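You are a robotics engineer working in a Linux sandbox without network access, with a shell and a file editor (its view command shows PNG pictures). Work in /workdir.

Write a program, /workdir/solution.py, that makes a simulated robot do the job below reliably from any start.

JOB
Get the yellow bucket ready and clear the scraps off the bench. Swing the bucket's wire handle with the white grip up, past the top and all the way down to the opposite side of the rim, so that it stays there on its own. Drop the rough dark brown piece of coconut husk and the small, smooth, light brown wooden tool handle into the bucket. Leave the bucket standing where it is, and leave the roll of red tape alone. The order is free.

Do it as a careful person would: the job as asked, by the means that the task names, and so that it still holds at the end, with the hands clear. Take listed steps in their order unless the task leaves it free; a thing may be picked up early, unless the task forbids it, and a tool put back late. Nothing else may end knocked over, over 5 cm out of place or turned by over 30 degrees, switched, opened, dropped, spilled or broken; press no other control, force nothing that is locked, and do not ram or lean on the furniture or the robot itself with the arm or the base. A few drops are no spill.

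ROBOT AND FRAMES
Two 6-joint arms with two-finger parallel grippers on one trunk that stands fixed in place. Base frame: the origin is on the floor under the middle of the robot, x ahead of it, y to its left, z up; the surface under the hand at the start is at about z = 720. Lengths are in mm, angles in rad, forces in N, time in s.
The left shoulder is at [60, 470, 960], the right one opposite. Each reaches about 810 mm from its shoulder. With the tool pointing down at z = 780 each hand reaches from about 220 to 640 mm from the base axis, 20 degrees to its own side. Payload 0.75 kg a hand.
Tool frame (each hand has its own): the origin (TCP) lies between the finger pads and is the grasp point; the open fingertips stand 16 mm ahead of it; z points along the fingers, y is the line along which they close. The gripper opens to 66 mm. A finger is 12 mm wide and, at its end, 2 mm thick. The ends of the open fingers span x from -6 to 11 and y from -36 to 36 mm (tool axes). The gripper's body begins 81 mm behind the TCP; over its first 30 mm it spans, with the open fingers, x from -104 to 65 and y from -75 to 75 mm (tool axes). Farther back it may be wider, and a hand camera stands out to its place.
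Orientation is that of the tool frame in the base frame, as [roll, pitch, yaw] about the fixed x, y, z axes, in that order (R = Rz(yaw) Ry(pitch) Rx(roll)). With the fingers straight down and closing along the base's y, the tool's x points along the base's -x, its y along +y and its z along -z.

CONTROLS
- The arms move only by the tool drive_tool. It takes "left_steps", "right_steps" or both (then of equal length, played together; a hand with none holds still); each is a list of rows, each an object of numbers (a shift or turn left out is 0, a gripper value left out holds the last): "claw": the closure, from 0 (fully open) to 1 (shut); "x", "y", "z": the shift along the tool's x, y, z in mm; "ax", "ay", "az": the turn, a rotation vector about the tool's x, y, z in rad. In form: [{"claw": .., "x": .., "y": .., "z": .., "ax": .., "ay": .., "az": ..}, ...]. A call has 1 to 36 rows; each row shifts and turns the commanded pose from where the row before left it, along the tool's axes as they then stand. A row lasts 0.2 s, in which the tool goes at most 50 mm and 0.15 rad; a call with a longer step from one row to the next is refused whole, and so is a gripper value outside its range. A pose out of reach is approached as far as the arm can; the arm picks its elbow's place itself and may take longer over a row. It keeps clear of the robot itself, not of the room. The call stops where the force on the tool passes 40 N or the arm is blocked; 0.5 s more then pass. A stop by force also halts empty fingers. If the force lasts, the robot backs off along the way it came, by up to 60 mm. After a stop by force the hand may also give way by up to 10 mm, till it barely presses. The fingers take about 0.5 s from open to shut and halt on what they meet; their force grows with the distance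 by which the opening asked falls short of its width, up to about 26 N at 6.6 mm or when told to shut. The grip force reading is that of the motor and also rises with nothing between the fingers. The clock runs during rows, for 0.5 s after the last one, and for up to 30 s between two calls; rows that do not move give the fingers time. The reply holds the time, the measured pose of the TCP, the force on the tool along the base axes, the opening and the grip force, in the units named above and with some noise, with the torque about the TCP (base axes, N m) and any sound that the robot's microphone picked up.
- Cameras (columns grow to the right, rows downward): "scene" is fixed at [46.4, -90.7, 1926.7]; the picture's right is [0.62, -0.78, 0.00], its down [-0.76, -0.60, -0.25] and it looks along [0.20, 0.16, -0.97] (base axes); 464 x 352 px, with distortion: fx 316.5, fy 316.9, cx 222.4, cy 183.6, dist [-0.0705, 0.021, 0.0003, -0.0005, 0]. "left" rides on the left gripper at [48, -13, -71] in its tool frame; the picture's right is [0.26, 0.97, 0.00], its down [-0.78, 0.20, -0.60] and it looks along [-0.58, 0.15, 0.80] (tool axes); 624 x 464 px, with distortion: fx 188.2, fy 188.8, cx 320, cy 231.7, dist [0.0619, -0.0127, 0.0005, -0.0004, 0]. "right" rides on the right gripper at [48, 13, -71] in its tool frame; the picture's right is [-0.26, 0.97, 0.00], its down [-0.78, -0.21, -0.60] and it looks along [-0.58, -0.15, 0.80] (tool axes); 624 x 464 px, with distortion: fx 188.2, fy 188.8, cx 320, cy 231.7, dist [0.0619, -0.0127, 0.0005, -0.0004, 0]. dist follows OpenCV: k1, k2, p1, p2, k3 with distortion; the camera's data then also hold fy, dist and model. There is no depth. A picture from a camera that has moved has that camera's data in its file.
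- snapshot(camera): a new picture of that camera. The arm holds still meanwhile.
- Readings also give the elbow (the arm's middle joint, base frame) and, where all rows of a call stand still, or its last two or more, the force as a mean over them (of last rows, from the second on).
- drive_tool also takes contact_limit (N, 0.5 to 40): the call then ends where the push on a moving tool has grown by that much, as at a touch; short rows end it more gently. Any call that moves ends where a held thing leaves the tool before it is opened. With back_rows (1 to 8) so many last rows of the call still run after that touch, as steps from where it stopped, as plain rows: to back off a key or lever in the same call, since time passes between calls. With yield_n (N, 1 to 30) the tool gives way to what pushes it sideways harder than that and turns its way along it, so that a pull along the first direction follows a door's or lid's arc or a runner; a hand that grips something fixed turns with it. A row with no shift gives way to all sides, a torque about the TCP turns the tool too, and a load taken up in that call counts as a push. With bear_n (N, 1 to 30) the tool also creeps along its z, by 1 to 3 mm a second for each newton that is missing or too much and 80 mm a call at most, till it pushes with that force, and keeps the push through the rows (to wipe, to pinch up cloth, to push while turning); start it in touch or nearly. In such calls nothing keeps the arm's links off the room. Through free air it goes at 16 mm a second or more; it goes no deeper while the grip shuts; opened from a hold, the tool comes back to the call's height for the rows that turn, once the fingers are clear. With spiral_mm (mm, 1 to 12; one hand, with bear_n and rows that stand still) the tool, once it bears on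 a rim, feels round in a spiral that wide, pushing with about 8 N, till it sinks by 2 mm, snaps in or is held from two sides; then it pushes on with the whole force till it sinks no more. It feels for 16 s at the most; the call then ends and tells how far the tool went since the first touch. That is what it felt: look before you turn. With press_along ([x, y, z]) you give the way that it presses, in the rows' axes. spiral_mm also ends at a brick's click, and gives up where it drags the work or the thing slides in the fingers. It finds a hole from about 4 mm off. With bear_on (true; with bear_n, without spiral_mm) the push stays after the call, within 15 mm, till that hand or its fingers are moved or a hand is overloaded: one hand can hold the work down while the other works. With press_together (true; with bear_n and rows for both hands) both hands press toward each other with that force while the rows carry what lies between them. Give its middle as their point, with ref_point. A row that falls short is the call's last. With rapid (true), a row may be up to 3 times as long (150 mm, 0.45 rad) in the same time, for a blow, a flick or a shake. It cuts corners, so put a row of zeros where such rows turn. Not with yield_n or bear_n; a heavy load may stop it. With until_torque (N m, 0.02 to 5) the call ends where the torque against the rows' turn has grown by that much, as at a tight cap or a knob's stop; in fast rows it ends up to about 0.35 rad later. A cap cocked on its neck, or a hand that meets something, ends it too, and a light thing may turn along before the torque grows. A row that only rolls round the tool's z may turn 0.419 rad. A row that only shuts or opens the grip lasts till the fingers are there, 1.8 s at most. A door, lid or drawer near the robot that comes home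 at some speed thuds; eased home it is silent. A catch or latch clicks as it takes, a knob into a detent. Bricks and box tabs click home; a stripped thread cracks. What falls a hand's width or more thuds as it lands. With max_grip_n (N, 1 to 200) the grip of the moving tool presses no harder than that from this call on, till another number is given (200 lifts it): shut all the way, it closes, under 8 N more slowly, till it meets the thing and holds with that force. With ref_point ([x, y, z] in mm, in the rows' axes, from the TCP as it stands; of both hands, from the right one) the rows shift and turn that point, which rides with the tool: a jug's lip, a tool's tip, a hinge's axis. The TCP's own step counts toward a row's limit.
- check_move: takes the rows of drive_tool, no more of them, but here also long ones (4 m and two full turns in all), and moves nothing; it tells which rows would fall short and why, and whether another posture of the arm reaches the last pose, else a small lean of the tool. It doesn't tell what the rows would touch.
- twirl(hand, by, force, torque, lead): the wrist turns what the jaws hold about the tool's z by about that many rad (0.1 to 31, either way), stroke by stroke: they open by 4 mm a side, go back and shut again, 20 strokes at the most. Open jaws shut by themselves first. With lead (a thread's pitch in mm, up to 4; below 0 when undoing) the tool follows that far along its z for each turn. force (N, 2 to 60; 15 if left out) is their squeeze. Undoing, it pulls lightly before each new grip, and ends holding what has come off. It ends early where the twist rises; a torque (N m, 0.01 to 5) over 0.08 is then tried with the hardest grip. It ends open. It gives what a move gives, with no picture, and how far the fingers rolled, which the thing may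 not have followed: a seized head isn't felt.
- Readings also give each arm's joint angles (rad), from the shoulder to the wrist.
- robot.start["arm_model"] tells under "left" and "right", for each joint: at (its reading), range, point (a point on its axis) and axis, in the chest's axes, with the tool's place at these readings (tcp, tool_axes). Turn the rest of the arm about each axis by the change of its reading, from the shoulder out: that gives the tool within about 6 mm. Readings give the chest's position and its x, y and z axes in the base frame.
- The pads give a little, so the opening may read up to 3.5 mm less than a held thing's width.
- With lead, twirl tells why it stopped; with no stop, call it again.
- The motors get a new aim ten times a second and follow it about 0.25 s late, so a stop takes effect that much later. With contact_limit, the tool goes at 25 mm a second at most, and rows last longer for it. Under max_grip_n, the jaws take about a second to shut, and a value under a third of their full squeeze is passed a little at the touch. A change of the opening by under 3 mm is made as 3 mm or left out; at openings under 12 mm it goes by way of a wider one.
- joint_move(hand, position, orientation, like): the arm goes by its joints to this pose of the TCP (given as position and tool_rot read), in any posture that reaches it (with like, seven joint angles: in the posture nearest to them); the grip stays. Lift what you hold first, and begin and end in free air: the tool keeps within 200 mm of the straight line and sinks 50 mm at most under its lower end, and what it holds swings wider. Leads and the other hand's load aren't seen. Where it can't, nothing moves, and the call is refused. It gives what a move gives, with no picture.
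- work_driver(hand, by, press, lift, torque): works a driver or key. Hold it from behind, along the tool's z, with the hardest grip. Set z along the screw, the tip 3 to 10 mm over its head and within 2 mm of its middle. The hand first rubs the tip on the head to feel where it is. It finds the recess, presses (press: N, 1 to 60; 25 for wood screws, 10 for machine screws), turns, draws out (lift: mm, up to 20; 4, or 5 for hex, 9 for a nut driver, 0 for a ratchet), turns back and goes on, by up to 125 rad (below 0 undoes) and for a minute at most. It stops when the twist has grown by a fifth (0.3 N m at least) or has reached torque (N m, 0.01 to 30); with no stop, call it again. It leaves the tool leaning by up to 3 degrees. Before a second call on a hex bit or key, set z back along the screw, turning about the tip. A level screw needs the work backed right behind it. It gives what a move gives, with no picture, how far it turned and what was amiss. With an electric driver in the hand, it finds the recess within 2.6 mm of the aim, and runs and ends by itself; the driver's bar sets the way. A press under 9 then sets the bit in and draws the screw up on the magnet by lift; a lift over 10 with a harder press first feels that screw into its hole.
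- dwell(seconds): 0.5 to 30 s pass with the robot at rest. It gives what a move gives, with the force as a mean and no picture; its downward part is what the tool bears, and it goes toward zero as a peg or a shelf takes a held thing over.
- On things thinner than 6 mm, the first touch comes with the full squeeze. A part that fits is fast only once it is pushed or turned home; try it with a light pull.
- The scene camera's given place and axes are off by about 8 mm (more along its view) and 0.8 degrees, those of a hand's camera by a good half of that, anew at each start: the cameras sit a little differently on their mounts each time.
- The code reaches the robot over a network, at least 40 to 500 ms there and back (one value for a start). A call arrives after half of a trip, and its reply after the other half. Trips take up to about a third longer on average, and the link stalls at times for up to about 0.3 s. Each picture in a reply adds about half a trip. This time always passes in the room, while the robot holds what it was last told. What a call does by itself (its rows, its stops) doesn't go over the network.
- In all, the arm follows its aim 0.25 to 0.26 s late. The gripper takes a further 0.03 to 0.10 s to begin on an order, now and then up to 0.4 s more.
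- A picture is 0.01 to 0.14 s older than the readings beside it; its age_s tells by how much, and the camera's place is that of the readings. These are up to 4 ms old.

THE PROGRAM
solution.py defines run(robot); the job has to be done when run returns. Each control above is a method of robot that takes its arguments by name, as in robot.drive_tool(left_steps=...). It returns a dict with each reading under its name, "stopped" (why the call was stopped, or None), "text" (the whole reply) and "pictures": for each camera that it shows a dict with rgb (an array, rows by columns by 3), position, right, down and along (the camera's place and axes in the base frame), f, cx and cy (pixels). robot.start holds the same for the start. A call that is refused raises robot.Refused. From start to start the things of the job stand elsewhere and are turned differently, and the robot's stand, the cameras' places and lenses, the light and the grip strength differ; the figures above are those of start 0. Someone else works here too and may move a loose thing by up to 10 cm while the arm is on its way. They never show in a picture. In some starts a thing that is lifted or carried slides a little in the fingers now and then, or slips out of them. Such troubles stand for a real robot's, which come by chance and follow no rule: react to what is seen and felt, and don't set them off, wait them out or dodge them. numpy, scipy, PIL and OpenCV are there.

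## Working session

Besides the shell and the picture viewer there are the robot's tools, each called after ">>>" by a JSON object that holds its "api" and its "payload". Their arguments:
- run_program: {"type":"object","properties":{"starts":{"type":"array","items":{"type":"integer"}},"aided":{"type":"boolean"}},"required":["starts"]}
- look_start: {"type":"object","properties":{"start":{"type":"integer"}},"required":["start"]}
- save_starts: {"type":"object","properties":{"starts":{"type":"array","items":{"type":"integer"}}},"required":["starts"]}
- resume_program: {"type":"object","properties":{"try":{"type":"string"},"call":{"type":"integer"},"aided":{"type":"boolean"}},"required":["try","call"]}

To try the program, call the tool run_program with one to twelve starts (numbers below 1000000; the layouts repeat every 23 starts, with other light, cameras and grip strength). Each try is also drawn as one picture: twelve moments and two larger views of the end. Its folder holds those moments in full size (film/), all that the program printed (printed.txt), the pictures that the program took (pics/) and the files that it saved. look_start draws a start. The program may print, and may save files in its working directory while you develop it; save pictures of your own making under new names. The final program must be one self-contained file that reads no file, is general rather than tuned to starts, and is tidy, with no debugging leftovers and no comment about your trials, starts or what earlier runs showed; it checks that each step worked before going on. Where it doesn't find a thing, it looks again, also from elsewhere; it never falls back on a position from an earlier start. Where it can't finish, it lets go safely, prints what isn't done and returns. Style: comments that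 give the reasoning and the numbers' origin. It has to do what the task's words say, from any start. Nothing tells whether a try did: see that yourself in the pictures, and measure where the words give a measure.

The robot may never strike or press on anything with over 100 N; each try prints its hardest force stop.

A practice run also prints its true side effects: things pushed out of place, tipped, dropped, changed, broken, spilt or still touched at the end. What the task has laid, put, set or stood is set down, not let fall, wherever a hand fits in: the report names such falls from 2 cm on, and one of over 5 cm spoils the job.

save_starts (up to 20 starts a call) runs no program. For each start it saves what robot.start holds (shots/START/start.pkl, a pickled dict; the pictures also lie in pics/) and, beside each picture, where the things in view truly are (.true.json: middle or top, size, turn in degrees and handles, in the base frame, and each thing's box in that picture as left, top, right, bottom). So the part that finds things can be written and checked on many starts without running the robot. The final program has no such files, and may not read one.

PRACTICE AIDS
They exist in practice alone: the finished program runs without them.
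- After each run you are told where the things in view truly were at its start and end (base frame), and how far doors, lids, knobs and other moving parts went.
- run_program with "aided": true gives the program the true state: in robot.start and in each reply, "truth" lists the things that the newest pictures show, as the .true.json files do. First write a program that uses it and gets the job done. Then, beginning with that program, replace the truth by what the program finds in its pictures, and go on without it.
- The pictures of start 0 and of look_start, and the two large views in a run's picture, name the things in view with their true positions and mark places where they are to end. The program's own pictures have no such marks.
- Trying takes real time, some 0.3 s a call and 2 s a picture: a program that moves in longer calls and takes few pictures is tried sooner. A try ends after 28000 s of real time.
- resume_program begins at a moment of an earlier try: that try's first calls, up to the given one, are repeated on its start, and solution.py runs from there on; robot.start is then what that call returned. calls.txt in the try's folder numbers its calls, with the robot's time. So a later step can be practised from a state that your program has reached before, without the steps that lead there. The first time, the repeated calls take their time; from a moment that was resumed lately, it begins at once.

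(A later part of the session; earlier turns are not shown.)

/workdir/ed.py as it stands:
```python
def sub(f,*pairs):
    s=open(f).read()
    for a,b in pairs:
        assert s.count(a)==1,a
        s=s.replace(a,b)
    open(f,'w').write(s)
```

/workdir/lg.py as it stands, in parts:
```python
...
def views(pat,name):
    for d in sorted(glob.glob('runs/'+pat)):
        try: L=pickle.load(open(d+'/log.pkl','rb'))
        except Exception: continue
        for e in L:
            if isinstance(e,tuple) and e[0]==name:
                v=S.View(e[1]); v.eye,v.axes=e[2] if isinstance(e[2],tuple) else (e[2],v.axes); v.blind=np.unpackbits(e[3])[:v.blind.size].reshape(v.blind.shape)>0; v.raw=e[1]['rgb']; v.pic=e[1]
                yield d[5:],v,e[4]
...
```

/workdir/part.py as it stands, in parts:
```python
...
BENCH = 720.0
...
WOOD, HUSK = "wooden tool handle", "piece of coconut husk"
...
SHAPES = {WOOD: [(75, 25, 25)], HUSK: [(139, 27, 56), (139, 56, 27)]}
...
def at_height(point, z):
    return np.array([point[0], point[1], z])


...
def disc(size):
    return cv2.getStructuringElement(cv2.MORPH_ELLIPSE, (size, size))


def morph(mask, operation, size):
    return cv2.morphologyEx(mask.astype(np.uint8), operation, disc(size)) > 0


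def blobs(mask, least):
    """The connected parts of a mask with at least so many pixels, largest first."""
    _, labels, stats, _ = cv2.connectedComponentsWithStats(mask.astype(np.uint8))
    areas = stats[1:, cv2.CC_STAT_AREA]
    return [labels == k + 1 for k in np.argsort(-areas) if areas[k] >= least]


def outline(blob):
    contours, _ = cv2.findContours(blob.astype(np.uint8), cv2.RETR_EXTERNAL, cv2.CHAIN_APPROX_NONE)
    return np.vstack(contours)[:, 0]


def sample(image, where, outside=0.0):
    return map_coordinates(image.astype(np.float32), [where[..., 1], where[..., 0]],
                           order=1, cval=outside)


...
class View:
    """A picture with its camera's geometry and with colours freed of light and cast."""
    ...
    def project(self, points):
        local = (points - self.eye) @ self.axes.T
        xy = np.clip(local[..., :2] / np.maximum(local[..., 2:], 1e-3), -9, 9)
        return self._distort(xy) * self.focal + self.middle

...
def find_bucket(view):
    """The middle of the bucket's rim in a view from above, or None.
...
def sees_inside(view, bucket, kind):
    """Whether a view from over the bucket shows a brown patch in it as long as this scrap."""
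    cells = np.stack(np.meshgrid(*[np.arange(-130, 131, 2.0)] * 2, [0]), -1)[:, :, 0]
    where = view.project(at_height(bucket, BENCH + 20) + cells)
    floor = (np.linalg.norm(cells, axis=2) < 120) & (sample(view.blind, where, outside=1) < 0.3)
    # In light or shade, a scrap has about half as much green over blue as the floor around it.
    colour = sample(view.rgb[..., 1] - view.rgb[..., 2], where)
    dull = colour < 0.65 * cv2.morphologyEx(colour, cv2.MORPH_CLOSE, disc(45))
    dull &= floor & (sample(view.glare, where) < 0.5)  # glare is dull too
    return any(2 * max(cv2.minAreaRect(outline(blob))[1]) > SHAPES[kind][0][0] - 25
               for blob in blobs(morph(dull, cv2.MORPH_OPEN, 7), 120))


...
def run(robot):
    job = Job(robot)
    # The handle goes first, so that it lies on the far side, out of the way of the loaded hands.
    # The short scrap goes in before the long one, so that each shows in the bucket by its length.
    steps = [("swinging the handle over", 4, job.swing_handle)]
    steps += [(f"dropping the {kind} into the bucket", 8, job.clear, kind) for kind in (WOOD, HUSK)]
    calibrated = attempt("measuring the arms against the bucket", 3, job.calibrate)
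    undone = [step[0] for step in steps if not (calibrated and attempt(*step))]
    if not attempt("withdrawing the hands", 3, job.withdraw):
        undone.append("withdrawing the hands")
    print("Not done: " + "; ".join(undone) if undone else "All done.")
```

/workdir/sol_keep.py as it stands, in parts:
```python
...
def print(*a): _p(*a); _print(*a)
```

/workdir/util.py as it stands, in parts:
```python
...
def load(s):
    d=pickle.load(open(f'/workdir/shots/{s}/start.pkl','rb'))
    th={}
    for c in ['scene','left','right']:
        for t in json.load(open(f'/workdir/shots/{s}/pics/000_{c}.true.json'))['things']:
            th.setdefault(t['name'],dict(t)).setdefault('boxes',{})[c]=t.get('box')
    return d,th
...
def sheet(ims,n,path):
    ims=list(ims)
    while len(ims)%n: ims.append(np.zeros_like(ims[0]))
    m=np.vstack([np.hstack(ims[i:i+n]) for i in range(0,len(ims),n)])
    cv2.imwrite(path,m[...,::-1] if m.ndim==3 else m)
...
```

View /workdir/v_a.png

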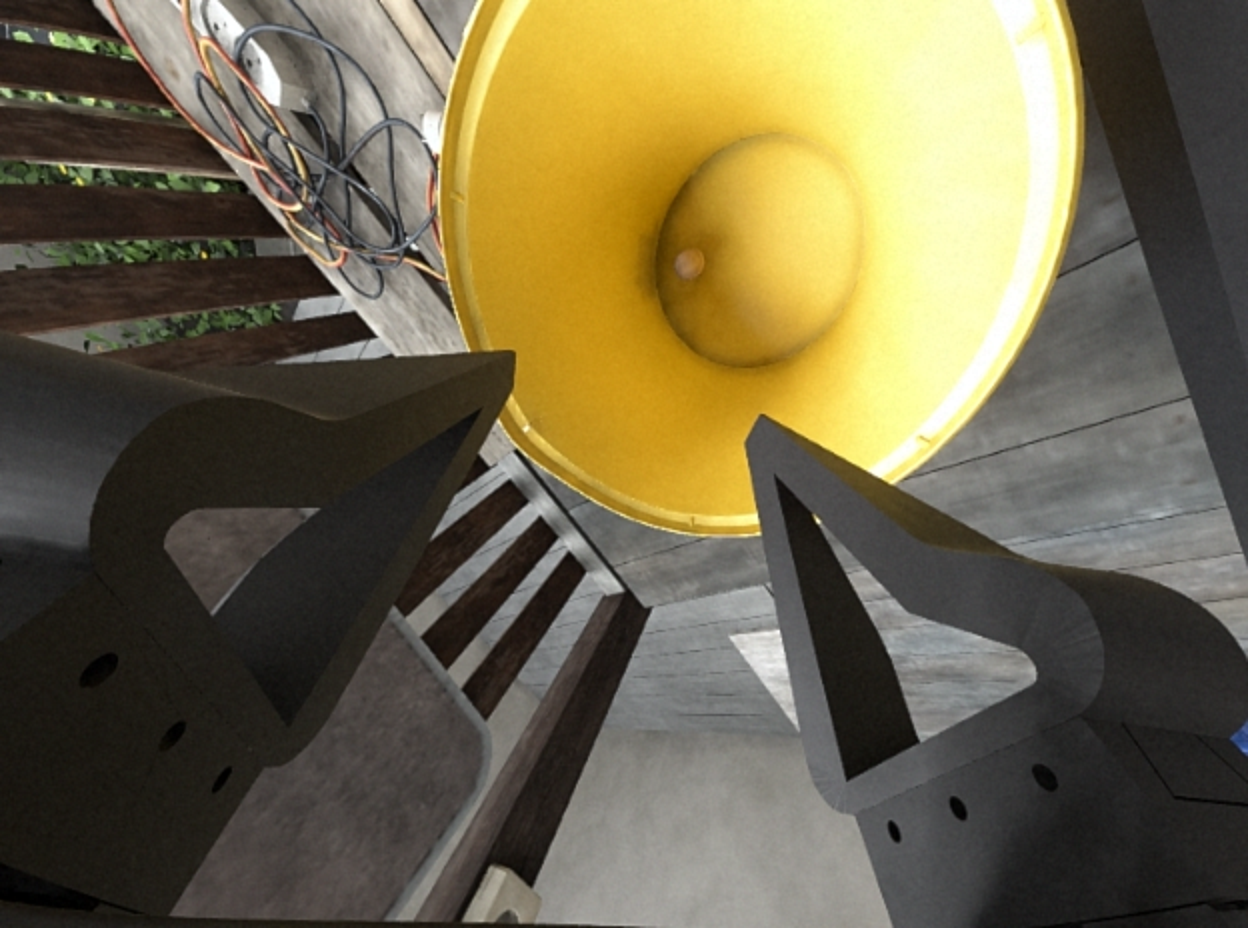

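```bash
cd /workdir && python - <<'E'
import cv2,numpy as np
from util import sheet
ims=[]
for r,ns in (('805008',['124_left','166_left','170_right']),('987654',['128_left','169_left','174_right'])):
    for n in ns:
        ims.append(cv2.imread(f'runs/027_start{r}/pics/{n}.png')[...,::-1])
sheet(ims,3,'v_b.png')
E
cat runs/027_start805008/pics/124_left.json; sed -n 1,120p src/b_see.py; grep -n "SHAPES" -B6 -A6 src/a_head.py; cat lg.py
```

```text
{"position": [324.8, 23.5, 1174.8], "right": [-0.7596, 0.545, -0.3548], "down": [0.382, 0.8155, 0.4348], "along": [0.5263, 0.1947, -0.8277], "f": 188.2, "cx": 320.0, "cy": 231.7, "fy": 188.8, "dist": [0.0619, -0.0127, 0.0005, -0.0004, 0], "model": "radial", "age_s": 0.049}# ---------------------------------------------------------------- seeing

class View:
    """A picture with its camera's geometry and with colours freed of light and cast."""

    def __init__(self, picture):
        self.eye = np.array(picture["position"], float)
        self.axes = np.array([picture["right"], picture["down"], picture["along"]], float)
        self.focal = np.array([picture["f"], picture.get("fy", picture["f"])])
        self.middle = np.array([picture["cx"], picture["cy"]])
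        self.dist = np.array(picture.get("dist", np.zeros(5)), float)
        self.rgb = cv2.GaussianBlur(np.asarray(picture["rgb"], np.float32), (0, 0), 0.8)
        self.blind = np.zeros(self.rgb.shape[:2], bool)  # where the hand's own fingers are

        # Log ratios don't change with brightness, and the grey bench and floor give their zero.
        # As (redness, yellowness) both scraps read (0.19, 0.19), the bucket (0.25, 0.4 to 3),
        # the tape (0.7, 0) and the pale planks behind the bench (0.08, 0.15).
        red, self.light, blue = np.moveaxis(np.log(self.rgb + 6), 2, 0)
        redness, yellowness = red - self.light, self.light - blue
        grey = (abs(redness) < 0.25) & (abs(yellowness) < 0.25)
        grey &= (self.rgb[..., 1] > 60) & (self.rgb[..., 1] < 215)
        self.redness = redness - (np.median(redness[grey]) if grey.any() else 0)
        self.yellowness = yellowness - (np.median(yellowness[grey]) if grey.any() else 0)
        self.glare = self.rgb[..., 1] > max(195, 0.92 * np.percentile(self.rgb[..., 1], 99.9))
        least = np.where(self.glare, 0.12, 0.35)  # overexposed yellow is pale
        self.yellow = (self.yellowness > least) & (self.yellowness > 1.8 * self.redness)
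        self.yellow &= self.redness > -0.15

    def _distort(self, xy):
        k1, k2, p1, p2, k3 = self.dist
        x, y = xy[..., 0], xy[..., 1]
        r2 = np.minimum(x * x + y * y, 5.0)  # past the corners the polynomial folds back
        gain = 1 + r2 * (k1 + r2 * (k2 + r2 * k3))
        return np.stack([x * gain + 2 * p1 * x * y + p2 * (r2 + 2 * x * x),
                         y * gain + 2 * p2 * x * y + p1 * (r2 + 2 * y * y)], -1)

    def project(self, points):
        local = (points - self.eye) @ self.axes.T
        xy = np.clip(local[..., :2] / np.maximum(local[..., 2:], 1e-3), -9, 9)
        return self._distort(xy) * self.focal + self.middle

    def rays(self, where):
        seen = (where - self.middle) / self.focal
        xy = seen.copy()
        for _ in range(12):
            xy += seen - self._distort(xy)
        return unit(np.c_[xy, np.ones(len(xy))] @ self.axes)

    def on_level(self, where, z):
        rays = self.rays(where)
        return self.eye + rays * (z - self.eye[2]) / np.minimum(rays[:, 2:], -1e-3)


def finger_edges(sign):
    """One open finger's outline as its camera sees it: its end, its pad's edge and its back's.

    Each edge is given by points and by the way out of the finger, in tool axes. The slopes
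    come from a fit to pictures of the fingers.
    """
    end = [[x, sign * 33, 16] for x in np.linspace(0, 7, 8)]
    pad = [[-1.3 - 0.356 * s, sign * (33 + 0.097 * s), 16 - s] for s in np.linspace(1, 40, 12)]
    back = [[8.3 + 0.197 * s, sign * (35.6 + 0.44 * s), 16 - s] for s in np.linspace(1, 28, 12)]
    return [(np.array(end), [0, -0.5 * sign, 0.85]), (np.array(pad), [-0.7, -0.7 * sign, 0]),
            (np.array(back), [0.7, 0.7 * sign, 0])]


def measure_mount(view, pose):
    """How far a hand's camera sits from its given place (tool axes), and what its fingers hide.

    The camera is shifted until the fingers' known outline lies on dark-to-light edges.
    """
    position, axes = pose
    edges = finger_edges(1) + finger_edges(-1)
    points = np.vstack([p for p, _ in edges])
    outward = np.vstack([np.tile(out, (len(p), 1)) for p, out in edges])

    def seen(local):
        return view.project(position + local @ axes.T)

    shift = np.zeros(3)
    for count, step, width in ((9, 2.0, 1.5), (5, 0.6, 0.7), (4, 0.2, 0.5)):
        shifts = shift + step * np.array(list(product(range(-count, count + 1), repeat=3)))
        light = cv2.GaussianBlur(view.light, (0, 0), 1.3 * width)
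        local = points - shifts[:, None]
        contrast = (sample(light, seen(local + width * outward))
                    - sample(light, seen(local - width * outward)))
        shift = shifts[np.tanh(contrast / 0.8).mean(1).argmax()]

    blind = np.zeros(view.blind.shape, np.uint8)
    for sign in (1, -1):
        end, pad, back = (seen(p - shift) for p, _ in finger_edges(sign))
        far = [edge[0] + 15 * (edge[-1] - edge[0]) for edge in (pad, back)]
        cv2.fillConvexPoly(blind, cv2.convexHull(np.int32(np.vstack([end, pad, back, *far]))), 1)
    return shift, morph(blind, cv2.MORPH_DILATE, 7)


def find_bucket(view):
    """The middle of the bucket's rim in a view from above, or None.

    A circle of the rim's size is laid on the yellow outline; an arm may hide half of it.
    """
    parts = blobs(morph(view.yellow & ~view.blind, cv2.MORPH_OPEN, 5), 500)
    if not parts:
        return None
    edge = view.on_level(outline(parts[0]), RIM_Z)[:, :2]
    centres = edge.mean(0) + np.array(list(product(range(-140, 141, 4), repeat=2)))
    votes = (abs(np.linalg.norm(edge[::2] - centres[:, None], axis=2) - RIM_RADIUS) < 5).sum(1)
    fit = least_squares(lambda c: np.linalg.norm(edge - c, axis=1) - RIM_RADIUS,
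                        centres[votes.argmax()], loss="cauchy", f_scale=4)
    spokes = (edge - fit.x)[abs(fit.fun) < 8]
    sectors = np.unique(np.degrees(np.arctan2(spokes[:, 1], spokes[:, 0])) // 10)
    return at_height(fit.x, RIM_Z) if len(sectors) >= 18 else None


def outline_rays(view):
    """Rays through the bucket's outline, where neither fingers nor the picture's edge cut it."""
    body = morph((view.yellow | view.glare) & ~view.blind, cv2.MORPH_OPEN, 5)
    parts = [part for part in blobs(morph(body, cv2.MORPH_CLOSE, 11), 2000)
             if (view.yellowness[part] > 0.35).mean() > 0.25]
    edge = outline(parts[0])[::4] if parts else np.zeros((0, 2), int)
46-GRIP_RADIUS, GRIP_LENGTH = 9.7, 89.5
47-HOOK_TILT = 12  # degrees: nearly level fingers get under the grip, and the hand clears the plate
48-PLAY = 9.0  # between the grip and each finger in the swing: more than the hand strays
49-
50-WOOD, HUSK = "wooden tool handle", "piece of coconut husk"
51-# Length, width and height for each way of lying: the husk stands on edge or lies flat.
52:SHAPES = {WOOD: [(75, 25, 25)], HUSK: [(139, 27, 56), (139, 56, 27)]}
53-SURE = 2.5  # a scrap in full view has a misfit under 2, brown clutter one over 3
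54-HOVER = (55.0, 120.0)  # the hand stops this far from a grasp to look
55-
56-
57-class Setback(Exception):
58-    """A step did not work; the caller may look again and repeat it."""
from util import *
import glob, part as S
np.set_printoptions(precision=1,suppress=True,linewidth=200)
def views(pat,name):
    for d in sorted(glob.glob('runs/'+pat)):
        try: L=pickle.load(open(d+'/log.pkl','rb'))
        except Exception: continue
        for e in L:
            if isinstance(e,tuple) and e[0]==name:
                v=S.View(e[1]); v.eye,v.axes=e[2] if isinstance(e[2],tuple) else (e[2],v.axes); v.blind=np.unpackbits(e[3])[:v.blind.size].reshape(v.blind.shape)>0; v.raw=e[1]['rgb']; v.pic=e[1]
                yield d[5:],v,e[4]
def lab(im,t,size=(416,310)):
    im=cv2.resize(im,size,interpolation=cv2.INTER_AREA).copy(); cv2.putText(im,t,(3,im.shape[0]-8),0,.5,(0,255,0),1); return im
```

View /workdir/v_b.png

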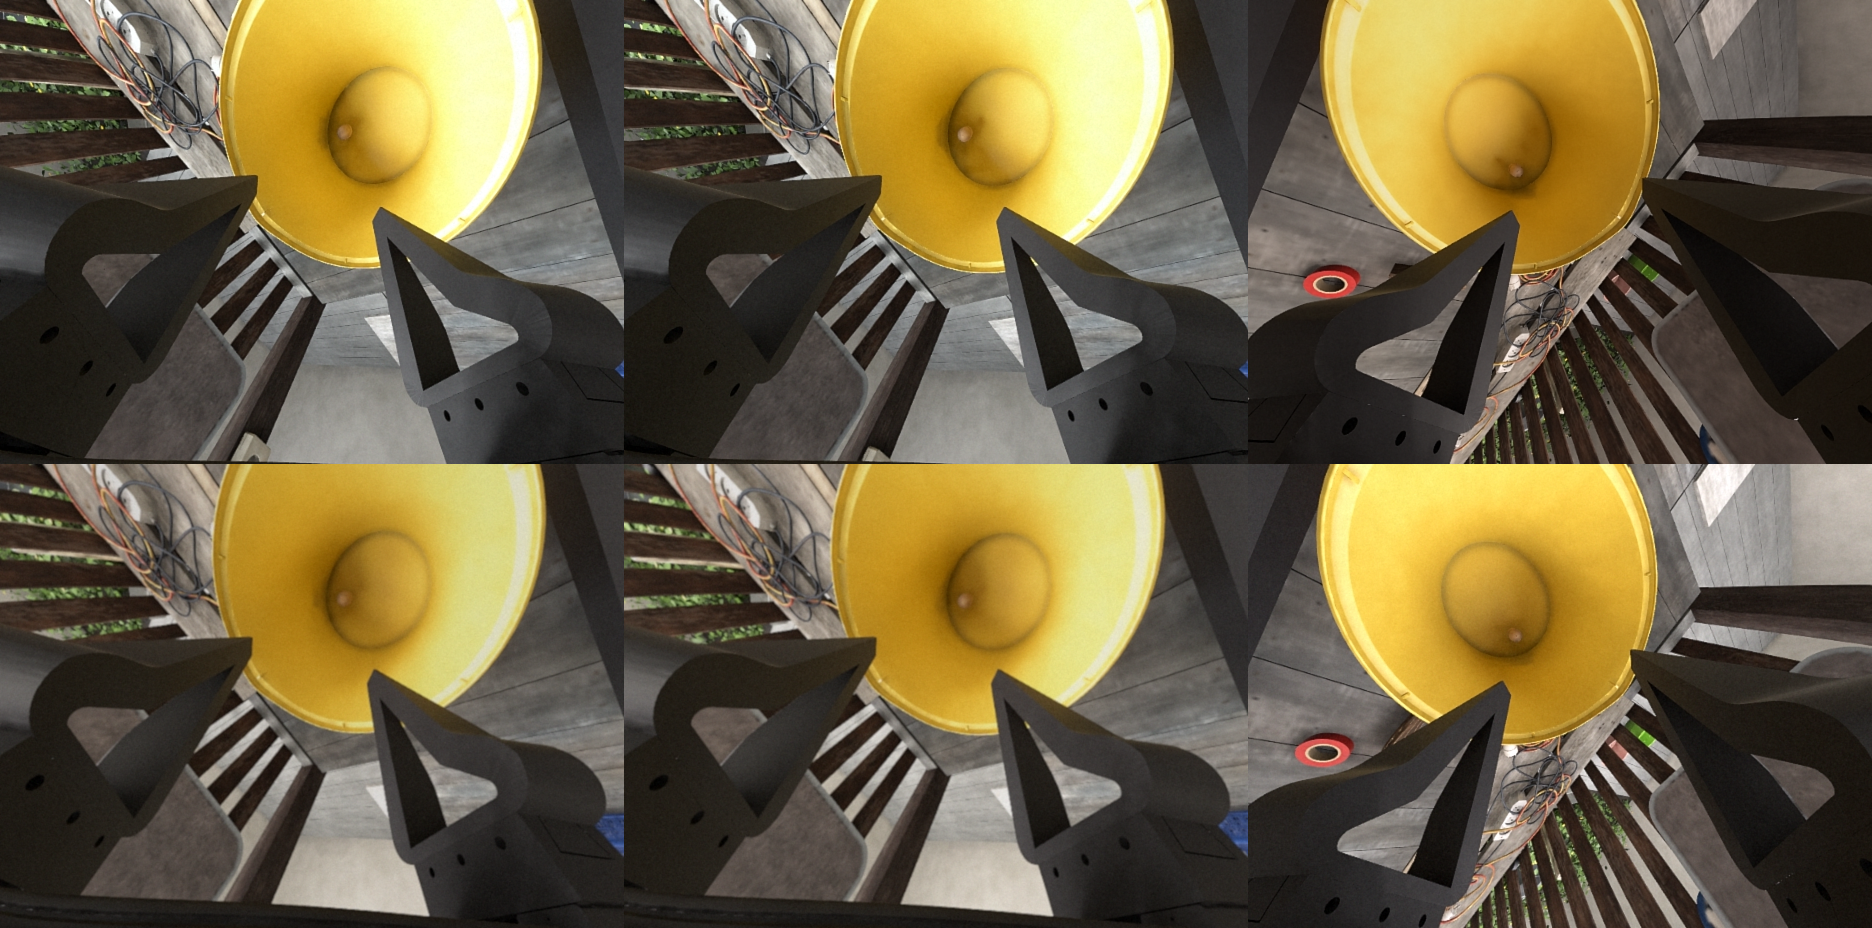

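```bash
cd /workdir && cat mk.sh; cat part.py | head -5; cat > t21.py <<'E'
import sys,json,glob
from lg import *
from part import *
def stats(view,bucket,th,op):
    cells = np.stack(np.meshgrid(*[np.arange(-130, 131, 2.0)] * 2, [0]), -1)[:, :, 0]
    where = view.project(at_height(bucket, BENCH + 20) + cells)
    floor = (np.linalg.norm(cells, axis=2) < 120) & (sample(view.blind, where, outside=1) < 0.3)
    colour = sample(view.rgb[..., 1] - view.rgb[..., 2], where)
    dull = colour < th * cv2.morphologyEx(colour, cv2.MORPH_CLOSE, disc(45))
    dull &= floor & (sample(view.glare, where) < 0.5)
    return max([0]+[b.sum() for b in blobs(morph(dull, cv2.MORPH_OPEN, op), 5)])
def row(v,b): return [stats(v,b,t,o) for o in (5,7) for t in (.55,.6,.65,.7)]
for r,ns in (('805008',['124_left','166_left','170_right']),('987654',['128_left','169_left','174_right'])):
    for n in ns:
        p=json.load(open(f'runs/027_start{r}/pics/{n}.json')); p['rgb']=cv2.imread(f'runs/027_start{r}/pics/{n}.png')[...,::-1]
        v=View(p); b=find_bucket(v); print(r,n,b,row(v,b))
B={};S_={'w':[],'p':[],'e':[]}
for P in ('01[4-9]*','02[0-5]*'):
    for run,view,args in views(P,'sees_inside'):
        B[run]=args[0]; S_[args[1][0]].append(row(view,args[0]))
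    from collections import Counter
    c=Counter()
    for run,view,args in views(P,'outline_rays'):
        c[run]+=1
        if c[run]%4==0 and run in B: S_['e'].append(row(view,B[run]))
for k,v in S_.items(): v=np.sort(np.array(v),0); print(k,len(v),'\nlow\n',v[:3],'\nhigh\n',v[-5:])
E
python t21.py
```

```text
cd /workdir; cat src/a_head.py src/b_see.py src/c_arm.py src/d_job.py > part.py
if [ "$1" = final ]; then cp part.py solution.py; else cat part.py src/z_dev.py > solution.py; fi
"""Swing a bucket's handle over to the far side and drop two scraps into the bucket.

The scene camera tells roughly where things are. It and the arms' readings are both off by more
than a grasp allows, so each hand first looks at the bucket from several sides, and the joints'
offsets are fitted to its outline. Every last approach is then aimed with the hand's own camera.Traceback (most recent call last):
  File "/workdir/t21.py", line 16, in <module>
    v=View(p); b=find_bucket(v); print(r,n,b,row(v,b))
                                             ~~~^^^^^
  File "/workdir/t21.py", line 12, in row
    def row(v,b): return [stats(v,b,t,o) for o in (5,7) for t in (.55,.6,.65,.7)]
                          ~~~~~^^^^^^^^^
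  File "/workdir/t21.py", line 6, in stats
    where = view.project(at_height(bucket, BENCH + 20) + cells)
                         ~~~~~~~~~^^^^^^^^^^^^^^^^^^^^
  File "/workdir/part.py", line 69, in at_height
    return np.array([point[0], point[1], z])
                     ~~~~~^^^
TypeError: 'NoneType' object is not subscriptable
```

```bash
cd /workdir && python - <<'E'
s=open('t21.py').read()
s=s.replace("v=View(p); b=find_bucket(v);","v=View(p); q=json.load(open(f'runs/027_start{r}/pics/002_scene.json')); q['rgb']=cv2.imread(f'runs/027_start{r}/pics/002_scene.png')[...,::-1]; b=find_bucket(View(q));")
open('t21.py','w').write(s)
E
python t21.py
```

```text
805008 124_left [385.7  16.7 985. ] [np.int64(72), np.int64(93), np.int64(121), np.int64(469), np.int64(60), np.int64(84), np.int64(119), np.int64(372)]
805008 166_left [385.7  16.7 985. ] [np.int64(82), np.int64(111), np.int64(278), np.int64(482), np.int64(74), np.int64(107), np.int64(140), np.int64(408)]
805008 170_right [385.7  16.7 985. ] [np.int64(78), np.int64(102), np.int64(148), np.int64(560), np.int64(69), np.int64(98), np.int64(138), np.int64(497)]
987654 128_left [384.8  12.6 985. ] [0, np.int64(57), np.int64(100), np.int64(136), 0, np.int64(42), np.int64(98), np.int64(136)]
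987654 169_left [384.8  12.6 985. ] [np.int64(57), np.int64(99), np.int64(129), np.int64(168), np.int64(42), np.int64(90), np.int64(127), np.int64(166)]
987654 174_right [384.8  12.6 985. ] [np.int64(32), np.int64(73), np.int64(98), np.int64(134), 0, np.int64(61), np.int64(95), np.int64(131)]
w 194 
low
 [[0 0 0 0 0 0 0 0]
 [0 0 0 0 0 0 0 0]
 [0 0 0 0 0 0 0 0]] 
high
 [[460 569 672 883 453 555 658 790]
 [470 570 674 884 461 567 668 846]
 [471 584 701 939 462 574 670 864]
 [481 596 712 949 471 584 687 899]
 [497 606 796 963 488 590 690 946]]
p 86 
low
 [[0 0 0 0 0 0 0 0]
 [0 0 0 0 0 0 0 0]
 [0 0 0 0 0 0 0 0]] 
high
 [[2240 2492 2655 2824 2146 2452 2652 2817]
 [2296 2519 2665 2829 2240 2513 2664 2824]
 [2320 2546 2756 2949 2294 2542 2756 2940]
 [2351 2578 2779 2954 2342 2572 2768 2946]
 [2403 2629 2916 3094 2398 2619 2913 3086]]
e 156 
low
 [[0 0 0 0 0 0 0 0]
 [0 0 0 0 0 0 0 0]
 [0 0 0 0 0 0 0 0]] 
high
 [[  0   0 106 297   0   0   0 184]
 [  0   0 109 302   0   0   0 186]
 [  0   0 116 304   0   0   0 188]
 [  0   0 120 308   0   0   0 196]
 [  0  17 135 327   0   0   0 204]]
```

```bash
cd /workdir && cat > t22.py <<'E'
import sys,json,glob
from lg import *
from part import *
def stats(view,bucket,th=.65,op=7):
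    cells = np.stack(np.meshgrid(*[np.arange(-130, 131, 2.0)] * 2, [0]), -1)[:, :, 0]
    where = view.project(at_height(bucket, BENCH + 20) + cells)
    floor = (np.linalg.norm(cells, axis=2) < 120) & (sample(view.blind, where, outside=1) < 0.3)
    colour = sample(view.rgb[..., 1] - view.rgb[..., 2], where)
    dull = colour < th * cv2.morphologyEx(colour, cv2.MORPH_CLOSE, disc(45))
    dull &= floor & (sample(view.glare, where) < 0.5)
    return [(int(b.sum()),int(2*max(cv2.minAreaRect(outline(b))[1]))) for b in blobs(morph(dull, cv2.MORPH_OPEN, op), 5)]
R={'w':[],'p':[]}
for P in ('01[4-9]*','02[0-5]*'):
    for run,view,args in views(P,'sees_inside'):
        s=stats(view,args[0]); R[args[1][0]].append((sum(a for a,_ in s),run,s))
for k,v in R.items():
    v.sort(); print(k, 'zeros',sorted(set(r for a,r,s in v if a==0)))
    v=[x for x in v if x[0]]
    for x in v[:12]+v[-6:]: print('  ',x)
    print('multi',[x for x in v if len(x[2])>1][:10] if k=='w' else '')
E
python t22.py
```

```text
w zeros ['021_start3000', '021_start3001', '021_start3002', '021_start3003', '021_start3004', '022_start3001', '022_start3002', '022_start3003', '022_start3004']
   (280, '015_start45', [(280, 61)])
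   (340, '017_start2001', [(340, 59)])
   (343, '016_start1002', [(343, 58)])
   (366, '017_start2011', [(366, 62)])
   (369, '014_start23', [(369, 63)])
   (372, '015_start36', [(372, 58)])
   (384, '016_start1001', [(384, 65)])
   (385, '016_start1010', [(385, 64)])
   (386, '014_start24', [(386, 70)])
   (388, '017_start2006', [(388, 60)])
   (393, '015_start37', [(393, 70)])
   (398, '015_start39', [(398, 72)])
   (653, '016_start1000', [(653, 76)])
   (658, '017_start2007', [(658, 81)])
   (668, '021_start3005', [(668, 76)])
   (670, '023_start4003', [(670, 68)])
   (687, '017_start2008', [(687, 68)])
   (690, '016_start1004', [(690, 65)])
multi []
p zeros ['022_start3001']
   (967, '021_start3002', [(967, 154)])
   (1453, '016_start1006', [(1453, 127)])
   (1476, '023_start4000', [(1476, 123)])
   (1485, '017_start2002', [(919, 149), (566, 90)])
   (1493, '015_start44', [(1493, 157)])
   (1531, '017_start2007', [(1531, 150)])
   (1537, '023_start4003', [(1537, 161)])
   (1586, '014_start27', [(1586, 149)])
   (1644, '025_start3006', [(1644, 143)])
   (1664, '017_start2008', [(1664, 149)])
   (1827, '016_start1005', [(1827, 147)])
   (1950, '021_start3001', [(1950, 158)])
   (2681, '016_start1003', [(2028, 160), (653, 86)])
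   (2734, '015_start43', [(2330, 159), (404, 74)])
   (2756, '017_start2004', [(2756, 173)])
   (2768, '022_start3000', [(2768, 183)])
   (2884, '017_start2011', [(2472, 161), (412, 70)])
   (2913, '016_start67', [(2913, 188)])
multi 
```

```bash
cd /workdir && python - <<'E'
from ed import sub
sub('src/b_see.py',
('''    """Whether a view from over the bucket shows a brown patch in it as long as this scrap."""
''','''    """Whether a view from over the bucket shows a brown patch in it that fits this scrap."""
'''),
('''    return any(2 * max(cv2.minAreaRect(outline(blob))[1]) > SHAPES[kind][0][0] - 25
               for blob in blobs(morph(dull, cv2.MORPH_OPEN, 7), 120))
''','''    # The wood goes in first and may stand on its end, which covers some 120 cells, so any patch
    # of half that size counts. The husk has to show a length nearer to its own than to the wood's.
    least = 0 if kind == WOOD else (SHAPES[WOOD][0][0] + SHAPES[HUSK][0][0]) / 2
    return any(2 * max(cv2.minAreaRect(outline(blob))[1]) > least
               for blob in blobs(morph(dull, cv2.MORPH_OPEN, 7), 60))
'''))
sub('src/d_job.py',
('''    # The short scrap goes in before the long one, so that each shows in the bucket by its length.
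''','''    # The short scrap goes in before the long one, so that each can be told in the bucket.
'''))
E
sh mk.sh final; awk 'length>100' solution.py; python -m pyflakes solution.py 2>&1 | head; cat > t23.py <<'E'
import json
from lg import *
from part import *
from collections import Counter
for r,ns in (('805008',['124_left','166_left','170_right']),('987654',['128_left','169_left','174_right','480_right'])):
    q=json.load(open(f'runs/027_start{r}/pics/002_scene.json')); q['rgb']=cv2.imread(f'runs/027_start{r}/pics/002_scene.png')[...,::-1]; b=find_bucket(View(q))
    for n in ns:
        p=json.load(open(f'runs/027_start{r}/pics/{n}.json')); p['rgb']=cv2.imread(f'runs/027_start{r}/pics/{n}.png')[...,::-1]
        print(r,n,[sees_inside(View(p),b,k) for k in (WOOD,HUSK)])
B={};C=Counter()
for P in ('01[4-7]*','02[35]*'):
    for run,view,args in views(P,'sees_inside'):
        B[run]=args[0]; C[args[1],sees_inside(view,args[0],WOOD),sees_inside(view,args[0],HUSK)]+=1
    c=Counter()
    for run,view,args in views(P,'outline_rays'):
        c[run]+=1
        if c[run]%4==0 and run in B: C['empty',sees_inside(view,B[run],WOOD),sees_inside(view,B[run],HUSK)]+=1
print(C)
E
python t23.py
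```

```text
python3.13: No module named pyflakes
805008 124_left [True, False]
805008 166_left [True, False]
805008 170_right [True, False]
987654 128_left [True, False]
987654 169_left [True, False]
987654 174_right [True, False]
987654 480_right [True, True]
Counter({('empty', False, False): 124, ('wooden tool handle', True, False): 61, ('piece of coconut husk', True, True): 61})
```

>>> {"api": "run_program", "payload": {"starts": [805008,987654]}}

```text
start 805008: the program ran to its end; ended at 229 s after 157 calls; force stops 0; side effects: none; picture: runs/028_start805008/film.png
truly, at the start (base frame, mm): bucket handle middle [260.0, 12.0, 958.0], turned to 93.0 degrees (shut 93.0, open -93.0); piece of coconut husk middle [407.0, -328.0, 748.0], turned 2.0 degrees; bucket middle [393.0, 12.0, 852.0], turned -90.0 degrees; loose wooden handle middle [343.0, 195.0, 732.0], turned -90.0 degrees
truly, at the end (base frame, mm): bucket handle middle [523.0, 15.0, 958.0], turned to -93.0 degrees (shut 93.0, open -93.0); piece of coconut husk middle [390.0, 45.0, 737.0], turned 33.0 degrees; bucket middle [390.0, 13.0, 852.0], turned -89.0 degrees; loose wooden handle middle [435.0, -26.0, 736.0], turned 145.0 degrees; insulating tape middle [272.0, -388.0, 729.0], turned -90.0 degrees
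truly, parts that move: bucket handle turns from 93 (shut) to -93 (open) degrees: 93 at the start, -93 to 93 on the way, -93 at the end; tape drawer slides from 0 (shut) to 260 (open) mm: 0 at the start, 0 to 0 on the way, 0 at the end
All done.

start 987654: the program ran to its end; ended at 218 s after 156 calls; force stops 0; side effects: none; picture: runs/028_start987654/film.png
truly, at the start (base frame, mm): bucket handle middle [260.0, 12.0, 958.0], turned to 93.0 degrees (shut 93.0, open -93.0); piece of coconut husk middle [358.0, -301.0, 748.0], turned -97.0 degrees; bucket middle [393.0, 12.0, 852.0], turned -90.0 degrees; loose wooden handle middle [343.0, 195.0, 732.0], turned -90.0 degrees
truly, at the end (base frame, mm): bucket handle middle [524.0, 14.0, 958.0], turned to -93.0 degrees (shut 93.0, open -93.0); piece of coconut husk middle [379.0, -5.0, 737.0], turned -97.0 degrees; bucket middle [391.0, 13.0, 852.0], turned -89.0 degrees; loose wooden handle middle [470.0, 2.0, 736.0], turned 93.0 degrees; insulating tape middle [272.0, -388.0, 729.0], turned -90.0 degrees
truly, parts that move: bucket handle turns from 93 (shut) to -93 (open) degrees: 93 at the start, -93 to 93 on the way, -93 at the end; tape drawer slides from 0 (shut) to 260 (open) mm: 0 at the start, 0 to 0 on the way, 0 at the end
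All done.
```

>>> {"api": "run_program", "payload": {"starts": [501400,501401,501402,501403,501404,501405,501406,501407,501408,501409,501410,501411]}}

```text
start 501400: the program ran to its end; ended at 221 s after 148 calls; force stops 0; side effects: none; picture: runs/029_start501400/film.png
truly, at the start (base frame, mm): bucket handle middle [310.0, -38.0, 958.0], turned to 93.0 degrees (shut 93.0, open -93.0); piece of coconut husk middle [244.0, -290.0, 748.0], turned 111.0 degrees; bucket middle [442.0, -38.0, 852.0], turned -90.0 degrees; loose wooden handle middle [393.0, 145.0, 732.0], turned -90.0 degrees
truly, at the end (base frame, mm): bucket handle middle [574.0, -39.0, 958.0], turned to -93.0 degrees (shut 93.0, open -93.0); piece of coconut husk middle [432.0, -78.0, 737.0], turned 168.0 degrees; bucket middle [442.0, -38.0, 852.0], turned -90.0 degrees; loose wooden handle middle [426.0, -5.0, 736.0], turned 129.0 degrees; insulating tape middle [322.0, -438.0, 729.0], turned -90.0 degrees
truly, parts that move: bucket handle turns from 93 (shut) to -93 (open) degrees: 93 at the start, -93 to 93 on the way, -93 at the end; tape drawer slides from 0 (shut) to 260 (open) mm: 0 at the start, 0 to 0 on the way, 0 at the end; tool drawer slides from 0 (shut) to 260 (open) mm: 0 at the start, 0 to 0 on the way, 0 at the end
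All done.

start 501401: the program ran to its end; ended at 273 s after 160 calls; force stops 0; side effects: none; picture: runs/029_start501401/film.png
truly, at the start (base frame, mm): bucket handle middle [260.0, 12.0, 958.0], turned to 93.0 degrees (shut 93.0, open -93.0); piece of coconut husk middle [308.0, -209.0, 748.0], turned 123.0 degrees; bucket middle [393.0, 12.0, 852.0], turned -90.0 degrees; loose wooden handle middle [343.0, 195.0, 732.0], turned -90.0 degrees
truly, at the end (base frame, mm): bucket handle middle [523.0, 14.0, 958.0], turned to -93.0 degrees (shut 93.0, open -93.0); piece of coconut husk middle [369.0, 18.0, 737.0], turned -124.0 degrees; bucket middle [390.0, 13.0, 852.0], turned -90.0 degrees; loose wooden handle middle [433.0, -18.0, 736.0], turned 150.0 degrees; insulating tape middle [272.0, -388.0, 729.0], turned -90.0 degrees
truly, parts that move: bucket handle turns from 93 (shut) to -93 (open) degrees: 93 at the start, -93 to 93 on the way, -93 at the end; tape drawer slides from 0 (shut) to 260 (open) mm: 0 at the start, 0 to 0 on the way, 0 at the end
All done.

start 501402: the program ran to its end; ended at 249 s after 155 calls; force stops 0; side effects: none; picture: runs/029_start501402/film.png
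truly, at the start (base frame, mm): bucket handle middle [260.0, 12.0, 958.0], turned to 93.0 degrees (shut 93.0, open -93.0); piece of coconut husk middle [408.0, -339.0, 748.0], turned 99.0 degrees; bucket middle [392.0, 13.0, 852.0], turned -90.0 degrees; loose wooden handle middle [342.0, 195.0, 732.0], turned -90.0 degrees; insulating tape middle [272.0, -387.0, 729.0], turned -90.0 degrees
truly, at the end (base frame, mm): bucket handle middle [523.0, 14.0, 958.0], turned to -93.0 degrees (shut 93.0, open -93.0); piece of coconut husk middle [417.0, 35.0, 737.0], turned 163.0 degrees; bucket middle [390.0, 13.0, 852.0], turned -90.0 degrees; loose wooden handle middle [443.0, -25.0, 736.0], turned -17.0 degrees; insulating tape middle [272.0, -387.0, 729.0], turned -90.0 degrees
truly, parts that move: bucket handle turns from 93 (shut) to -93 (open) degrees: 93 at the start, -93 to 93 on the way, -93 at the end
All done.

start 501403: the program ran to its end; ended at 227 s after 154 calls; force stops 0; side effects: none; picture: runs/029_start501403/film.png
truly, at the start (base frame, mm): bucket handle middle [260.0, 12.0, 958.0], turned to 93.0 degrees (shut 93.0, open -93.0); piece of coconut husk middle [379.0, -367.0, 748.0], turned 114.0 degrees; bucket middle [393.0, 12.0, 852.0], turned -90.0 degrees; loose wooden handle middle [343.0, 195.0, 732.0], turned -90.0 degrees
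truly, at the end (base frame, mm): bucket handle middle [524.0, 13.0, 958.0], turned to -93.0 degrees (shut 93.0, open -93.0); piece of coconut husk middle [368.0, 17.0, 737.0], turned -157.0 degrees; bucket middle [391.0, 13.0, 852.0], turned -90.0 degrees; loose wooden handle middle [406.0, -56.0, 736.0], turned 159.0 degrees; insulating tape middle [272.0, -388.0, 729.0], turned -90.0 degrees
truly, parts that move: bucket handle turns from 93 (shut) to -93 (open) degrees: 93 at the start, -93 to 93 on the way, -93 at the end; tape drawer slides from 0 (shut) to 260 (open) mm: 0 at the start, 0 to 0 on the way, 0 at the end
All done.

start 501404: the program ran to its end; ended at 230 s after 157 calls; force stops 0; side effects: none; picture: runs/029_start501404/film.png
truly, at the start (base frame, mm): bucket handle middle [310.0, 62.0, 958.0], turned to 93.0 degrees (shut 93.0, open -93.0); piece of coconut husk middle [454.0, -235.0, 748.0], turned 171.0 degrees; bucket middle [442.0, 63.0, 852.0], turned -90.0 degrees; loose wooden handle middle [392.0, 245.0, 732.0], turned -90.0 degrees; insulating tape middle [322.0, -337.0, 729.0], turned -90.0 degrees
truly, at the end (base frame, mm): bucket handle middle [575.0, 64.0, 958.0], turned to -93.0 degrees (shut 93.0, open -93.0); piece of coconut husk middle [425.0, 65.0, 737.0], turned -168.0 degrees; bucket middle [442.0, 63.0, 852.0], turned -90.0 degrees; loose wooden handle middle [438.0, -18.0, 736.0], turned 167.0 degrees; insulating tape middle [322.0, -337.0, 729.0], turned -90.0 degrees
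truly, parts that move: bucket handle turns from 93 (shut) to -93 (open) degrees: 93 at the start, -93 to 93 on the way, -93 at the end; tool drawer slides from 0 (shut) to 260 (open) mm: 0 at the start, 0 to 0 on the way, 0 at the end
All done.

start 501405: the program ran to its end; ended at 221 s after 155 calls; force stops 0; side effects: none; picture: runs/029_start501405/film.png
truly, at the start (base frame, mm): bucket handle middle [310.0, -38.0, 958.0], turned to 93.0 degrees (shut 93.0, open -93.0); piece of coconut husk middle [449.0, -414.0, 748.0], turned 127.0 degrees; bucket middle [442.0, -38.0, 852.0], turned -90.0 degrees; loose wooden handle middle [393.0, 145.0, 732.0], turned -90.0 degrees
truly, at the end (base frame, mm): bucket handle middle [575.0, -38.0, 958.0], turned to -93.0 degrees (shut 93.0, open -93.0); piece of coconut husk middle [444.0, -70.0, 737.0], turned 177.0 degrees; bucket middle [442.0, -38.0, 852.0], turned -90.0 degrees; loose wooden handle middle [443.0, 31.0, 736.0], turned 151.0 degrees; insulating tape middle [322.0, -438.0, 729.0], turned -90.0 degrees
truly, parts that move: bucket handle turns from 93 (shut) to -93 (open) degrees: 93 at the start, -93 to 93 on the way, -93 at the end; tape drawer slides from 0 (shut) to 260 (open) mm: 0 at the start, 0 to 0 on the way, 0 at the end
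All done.

start 501406: the program ran to its end; ended at 208 s after 157 calls; force stops 0; side effects: none; picture: runs/029_start501406/film.png
truly, at the start (base frame, mm): bucket handle middle [260.0, 12.0, 958.0], turned to 93.0 degrees (shut 93.0, open -93.0); piece of coconut husk middle [414.0, -198.0, 748.0], turned 41.0 degrees; bucket middle [392.0, 13.0, 852.0], turned -90.0 degrees; loose wooden handle middle [342.0, 195.0, 732.0], turned -90.0 degrees; insulating tape middle [272.0, -387.0, 729.0], turned -90.0 degrees
truly, at the end (base frame, mm): bucket handle middle [524.0, 13.0, 958.0], turned to -93.0 degrees (shut 93.0, open -93.0); piece of coconut husk middle [340.0, -30.0, 752.0], turned 135.0 degrees; bucket middle [391.0, 12.0, 852.0], turned -90.0 degrees; loose wooden handle middle [470.0, 16.0, 736.0], turned -64.0 degrees; insulating tape middle [272.0, -387.0, 729.0], turned -90.0 degrees
truly, parts that move: bucket handle turns from 93 (shut) to -93 (open) degrees: 93 at the start, -93 to 93 on the way, -93 at the end
All done.

start 501407: the program ran to its end; ended at 246 s after 158 calls; force stops 0; side effects: none; picture: runs/029_start501407/film.png
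truly, at the start (base frame, mm): bucket handle middle [260.0, -38.0, 958.0], turned to 93.0 degrees (shut 93.0, open -93.0); piece of coconut husk middle [392.0, -415.0, 748.0], turned -173.0 degrees; bucket middle [392.0, -37.0, 852.0], turned -90.0 degrees; loose wooden handle middle [342.0, 145.0, 732.0], turned -90.0 degrees
truly, at the end (base frame, mm): bucket handle middle [524.0, -38.0, 958.0], turned to -93.0 degrees (shut 93.0, open -93.0); piece of coconut husk middle [389.0, -4.0, 737.0], turned 163.0 degrees; bucket middle [391.0, -37.0, 852.0], turned -90.0 degrees; loose wooden handle middle [413.0, -102.0, 736.0], turned -176.0 degrees; insulating tape middle [272.0, -437.0, 729.0], turned -90.0 degrees
truly, parts that move: bucket handle turns from 93 (shut) to -93 (open) degrees: 93 at the start, -93 to 93 on the way, -93 at the end
All done.

start 501408: the program ran to its end; ended at 238 s after 170 calls; force stops 0; side effects: none; picture: runs/029_start501408/film.png
truly, at the start (base frame, mm): bucket handle middle [260.0, 12.0, 958.0], turned to 93.0 degrees (shut 93.0, open -93.0); piece of coconut husk middle [407.0, -328.0, 748.0], turned 2.0 degrees; bucket middle [393.0, 12.0, 852.0], turned -90.0 degrees; loose wooden handle middle [343.0, 195.0, 732.0], turned -90.0 degrees
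truly, at the end (base frame, mm): bucket handle middle [523.0, 14.0, 958.0], turned to -93.0 degrees (shut 93.0, open -93.0); piece of coconut husk middle [391.0, 18.0, 752.0], turned 40.0 degrees; bucket middle [391.0, 13.0, 852.0], turned -90.0 degrees; loose wooden handle middle [443.0, -20.0, 736.0], turned -27.0 degrees; insulating tape middle [272.0, -388.0, 729.0], turned -90.0 degrees
truly, parts that move: bucket handle turns from 93 (shut) to -93 (open) degrees: 93 at the start, -93 to 93 on the way, -93 at the end; tape drawer slides from 0 (shut) to 260 (open) mm: 0 at the start, 0 to 0 on the way, 0 at the end; tool drawer slides from 0 (shut) to 260 (open) mm: 0 at the start, 0 to 0 on the way, 0 at the end
All done.

start 501409: the program ran to its end; ended at 252 s after 160 calls; force stops 0; side effects: none; picture: runs/029_start501409/film.png
truly, at the start (base frame, mm): bucket handle middle [260.0, 12.0, 958.0], turned to 93.0 degrees (shut 93.0, open -93.0); piece of coconut husk middle [314.0, -211.0, 748.0], turned -152.0 degrees; bucket middle [392.0, 13.0, 852.0], turned -90.0 degrees; loose wooden handle middle [342.0, 195.0, 732.0], turned -90.0 degrees; insulating tape middle [272.0, -387.0, 729.0], turned -90.0 degrees
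truly, at the end (base frame, mm): bucket handle middle [524.0, 14.0, 958.0], turned to -93.0 degrees (shut 93.0, open -93.0); piece of coconut husk middle [357.0, 45.0, 737.0], turned -117.0 degrees; bucket middle [391.0, 13.0, 852.0], turned -90.0 degrees; loose wooden handle middle [434.0, -12.0, 736.0], turned 157.0 degrees; insulating tape middle [272.0, -387.0, 729.0], turned -90.0 degrees
truly, parts that move: bucket handle turns from 93 (shut) to -93 (open) degrees: 93 at the start, -93 to 93 on the way, -93 at the end; tape drawer slides from 0 (shut) to 260 (open) mm: 0 at the start, 0 to 0 on the way, 0 at the end; tool drawer slides from 0 (shut) to 260 (open) mm: 0 at the start, 0 to 0 on the way, 0 at the end
All done.

start 501410: the program ran to its end; ended at 241 s after 158 calls; force stops 0; side effects: none; picture: runs/029_start501410/film.png
truly, at the start (base frame, mm): bucket handle middle [260.0, 12.0, 958.0], turned to 93.0 degrees (shut 93.0, open -93.0); piece of coconut husk middle [282.0, -220.0, 748.0], turned -150.0 degrees; bucket middle [392.0, 13.0, 852.0], turned -90.0 degrees; loose wooden handle middle [342.0, 195.0, 732.0], turned -90.0 degrees; insulating tape middle [272.0, -387.0, 729.0], turned -90.0 degrees
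truly, at the end (base frame, mm): bucket handle middle [523.0, 14.0, 958.0], turned to -93.0 degrees (shut 93.0, open -93.0); piece of coconut husk middle [414.0, -17.0, 737.0], turned -126.0 degrees; bucket middle [390.0, 13.0, 852.0], turned -89.0 degrees; loose wooden handle middle [359.0, 27.0, 736.0], turned 116.0 degrees; insulating tape middle [272.0, -387.0, 729.0], turned -90.0 degrees
truly, parts that move: bucket handle turns from 93 (shut) to -93 (open) degrees: 93 at the start, -93 to 93 on the way, -93 at the end; tool drawer slides from 0 (shut) to 260 (open) mm: 0 at the start, 0 to 0 on the way, 0 at the end
All done.

start 501411: the program ran to its end; ended at 229 s after 157 calls; force stops 0; side effects: none; picture: runs/029_start501411/film.png
truly, at the start (base frame, mm): bucket handle middle [260.0, 12.0, 958.0], turned to 93.0 degrees (shut 93.0, open -93.0); piece of coconut husk middle [358.0, -301.0, 748.0], turned -97.0 degrees; bucket middle [392.0, 13.0, 852.0], turned -90.0 degrees; loose wooden handle middle [342.0, 195.0, 732.0], turned -90.0 degrees; insulating tape middle [272.0, -387.0, 729.0], turned -90.0 degrees
truly, at the end (base frame, mm): bucket handle middle [524.0, 14.0, 958.0], turned to -93.0 degrees (shut 93.0, open -93.0); piece of coconut husk middle [345.0, 34.0, 737.0], turned -112.0 degrees; bucket middle [391.0, 13.0, 852.0], turned -90.0 degrees; loose wooden handle middle [445.0, -20.0, 736.0], turned 99.0 degrees; insulating tape middle [272.0, -387.0, 729.0], turned -90.0 degrees
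truly, parts that move: bucket handle turns from 93 (shut) to -93 (open) degrees: 93 at the start, -93 to 93 on the way, -93 at the end; tape drawer slides from 0 (shut) to 260 (open) mm: 0 at the start, 0 to 0 on the way, 0 at the end
All done.
```

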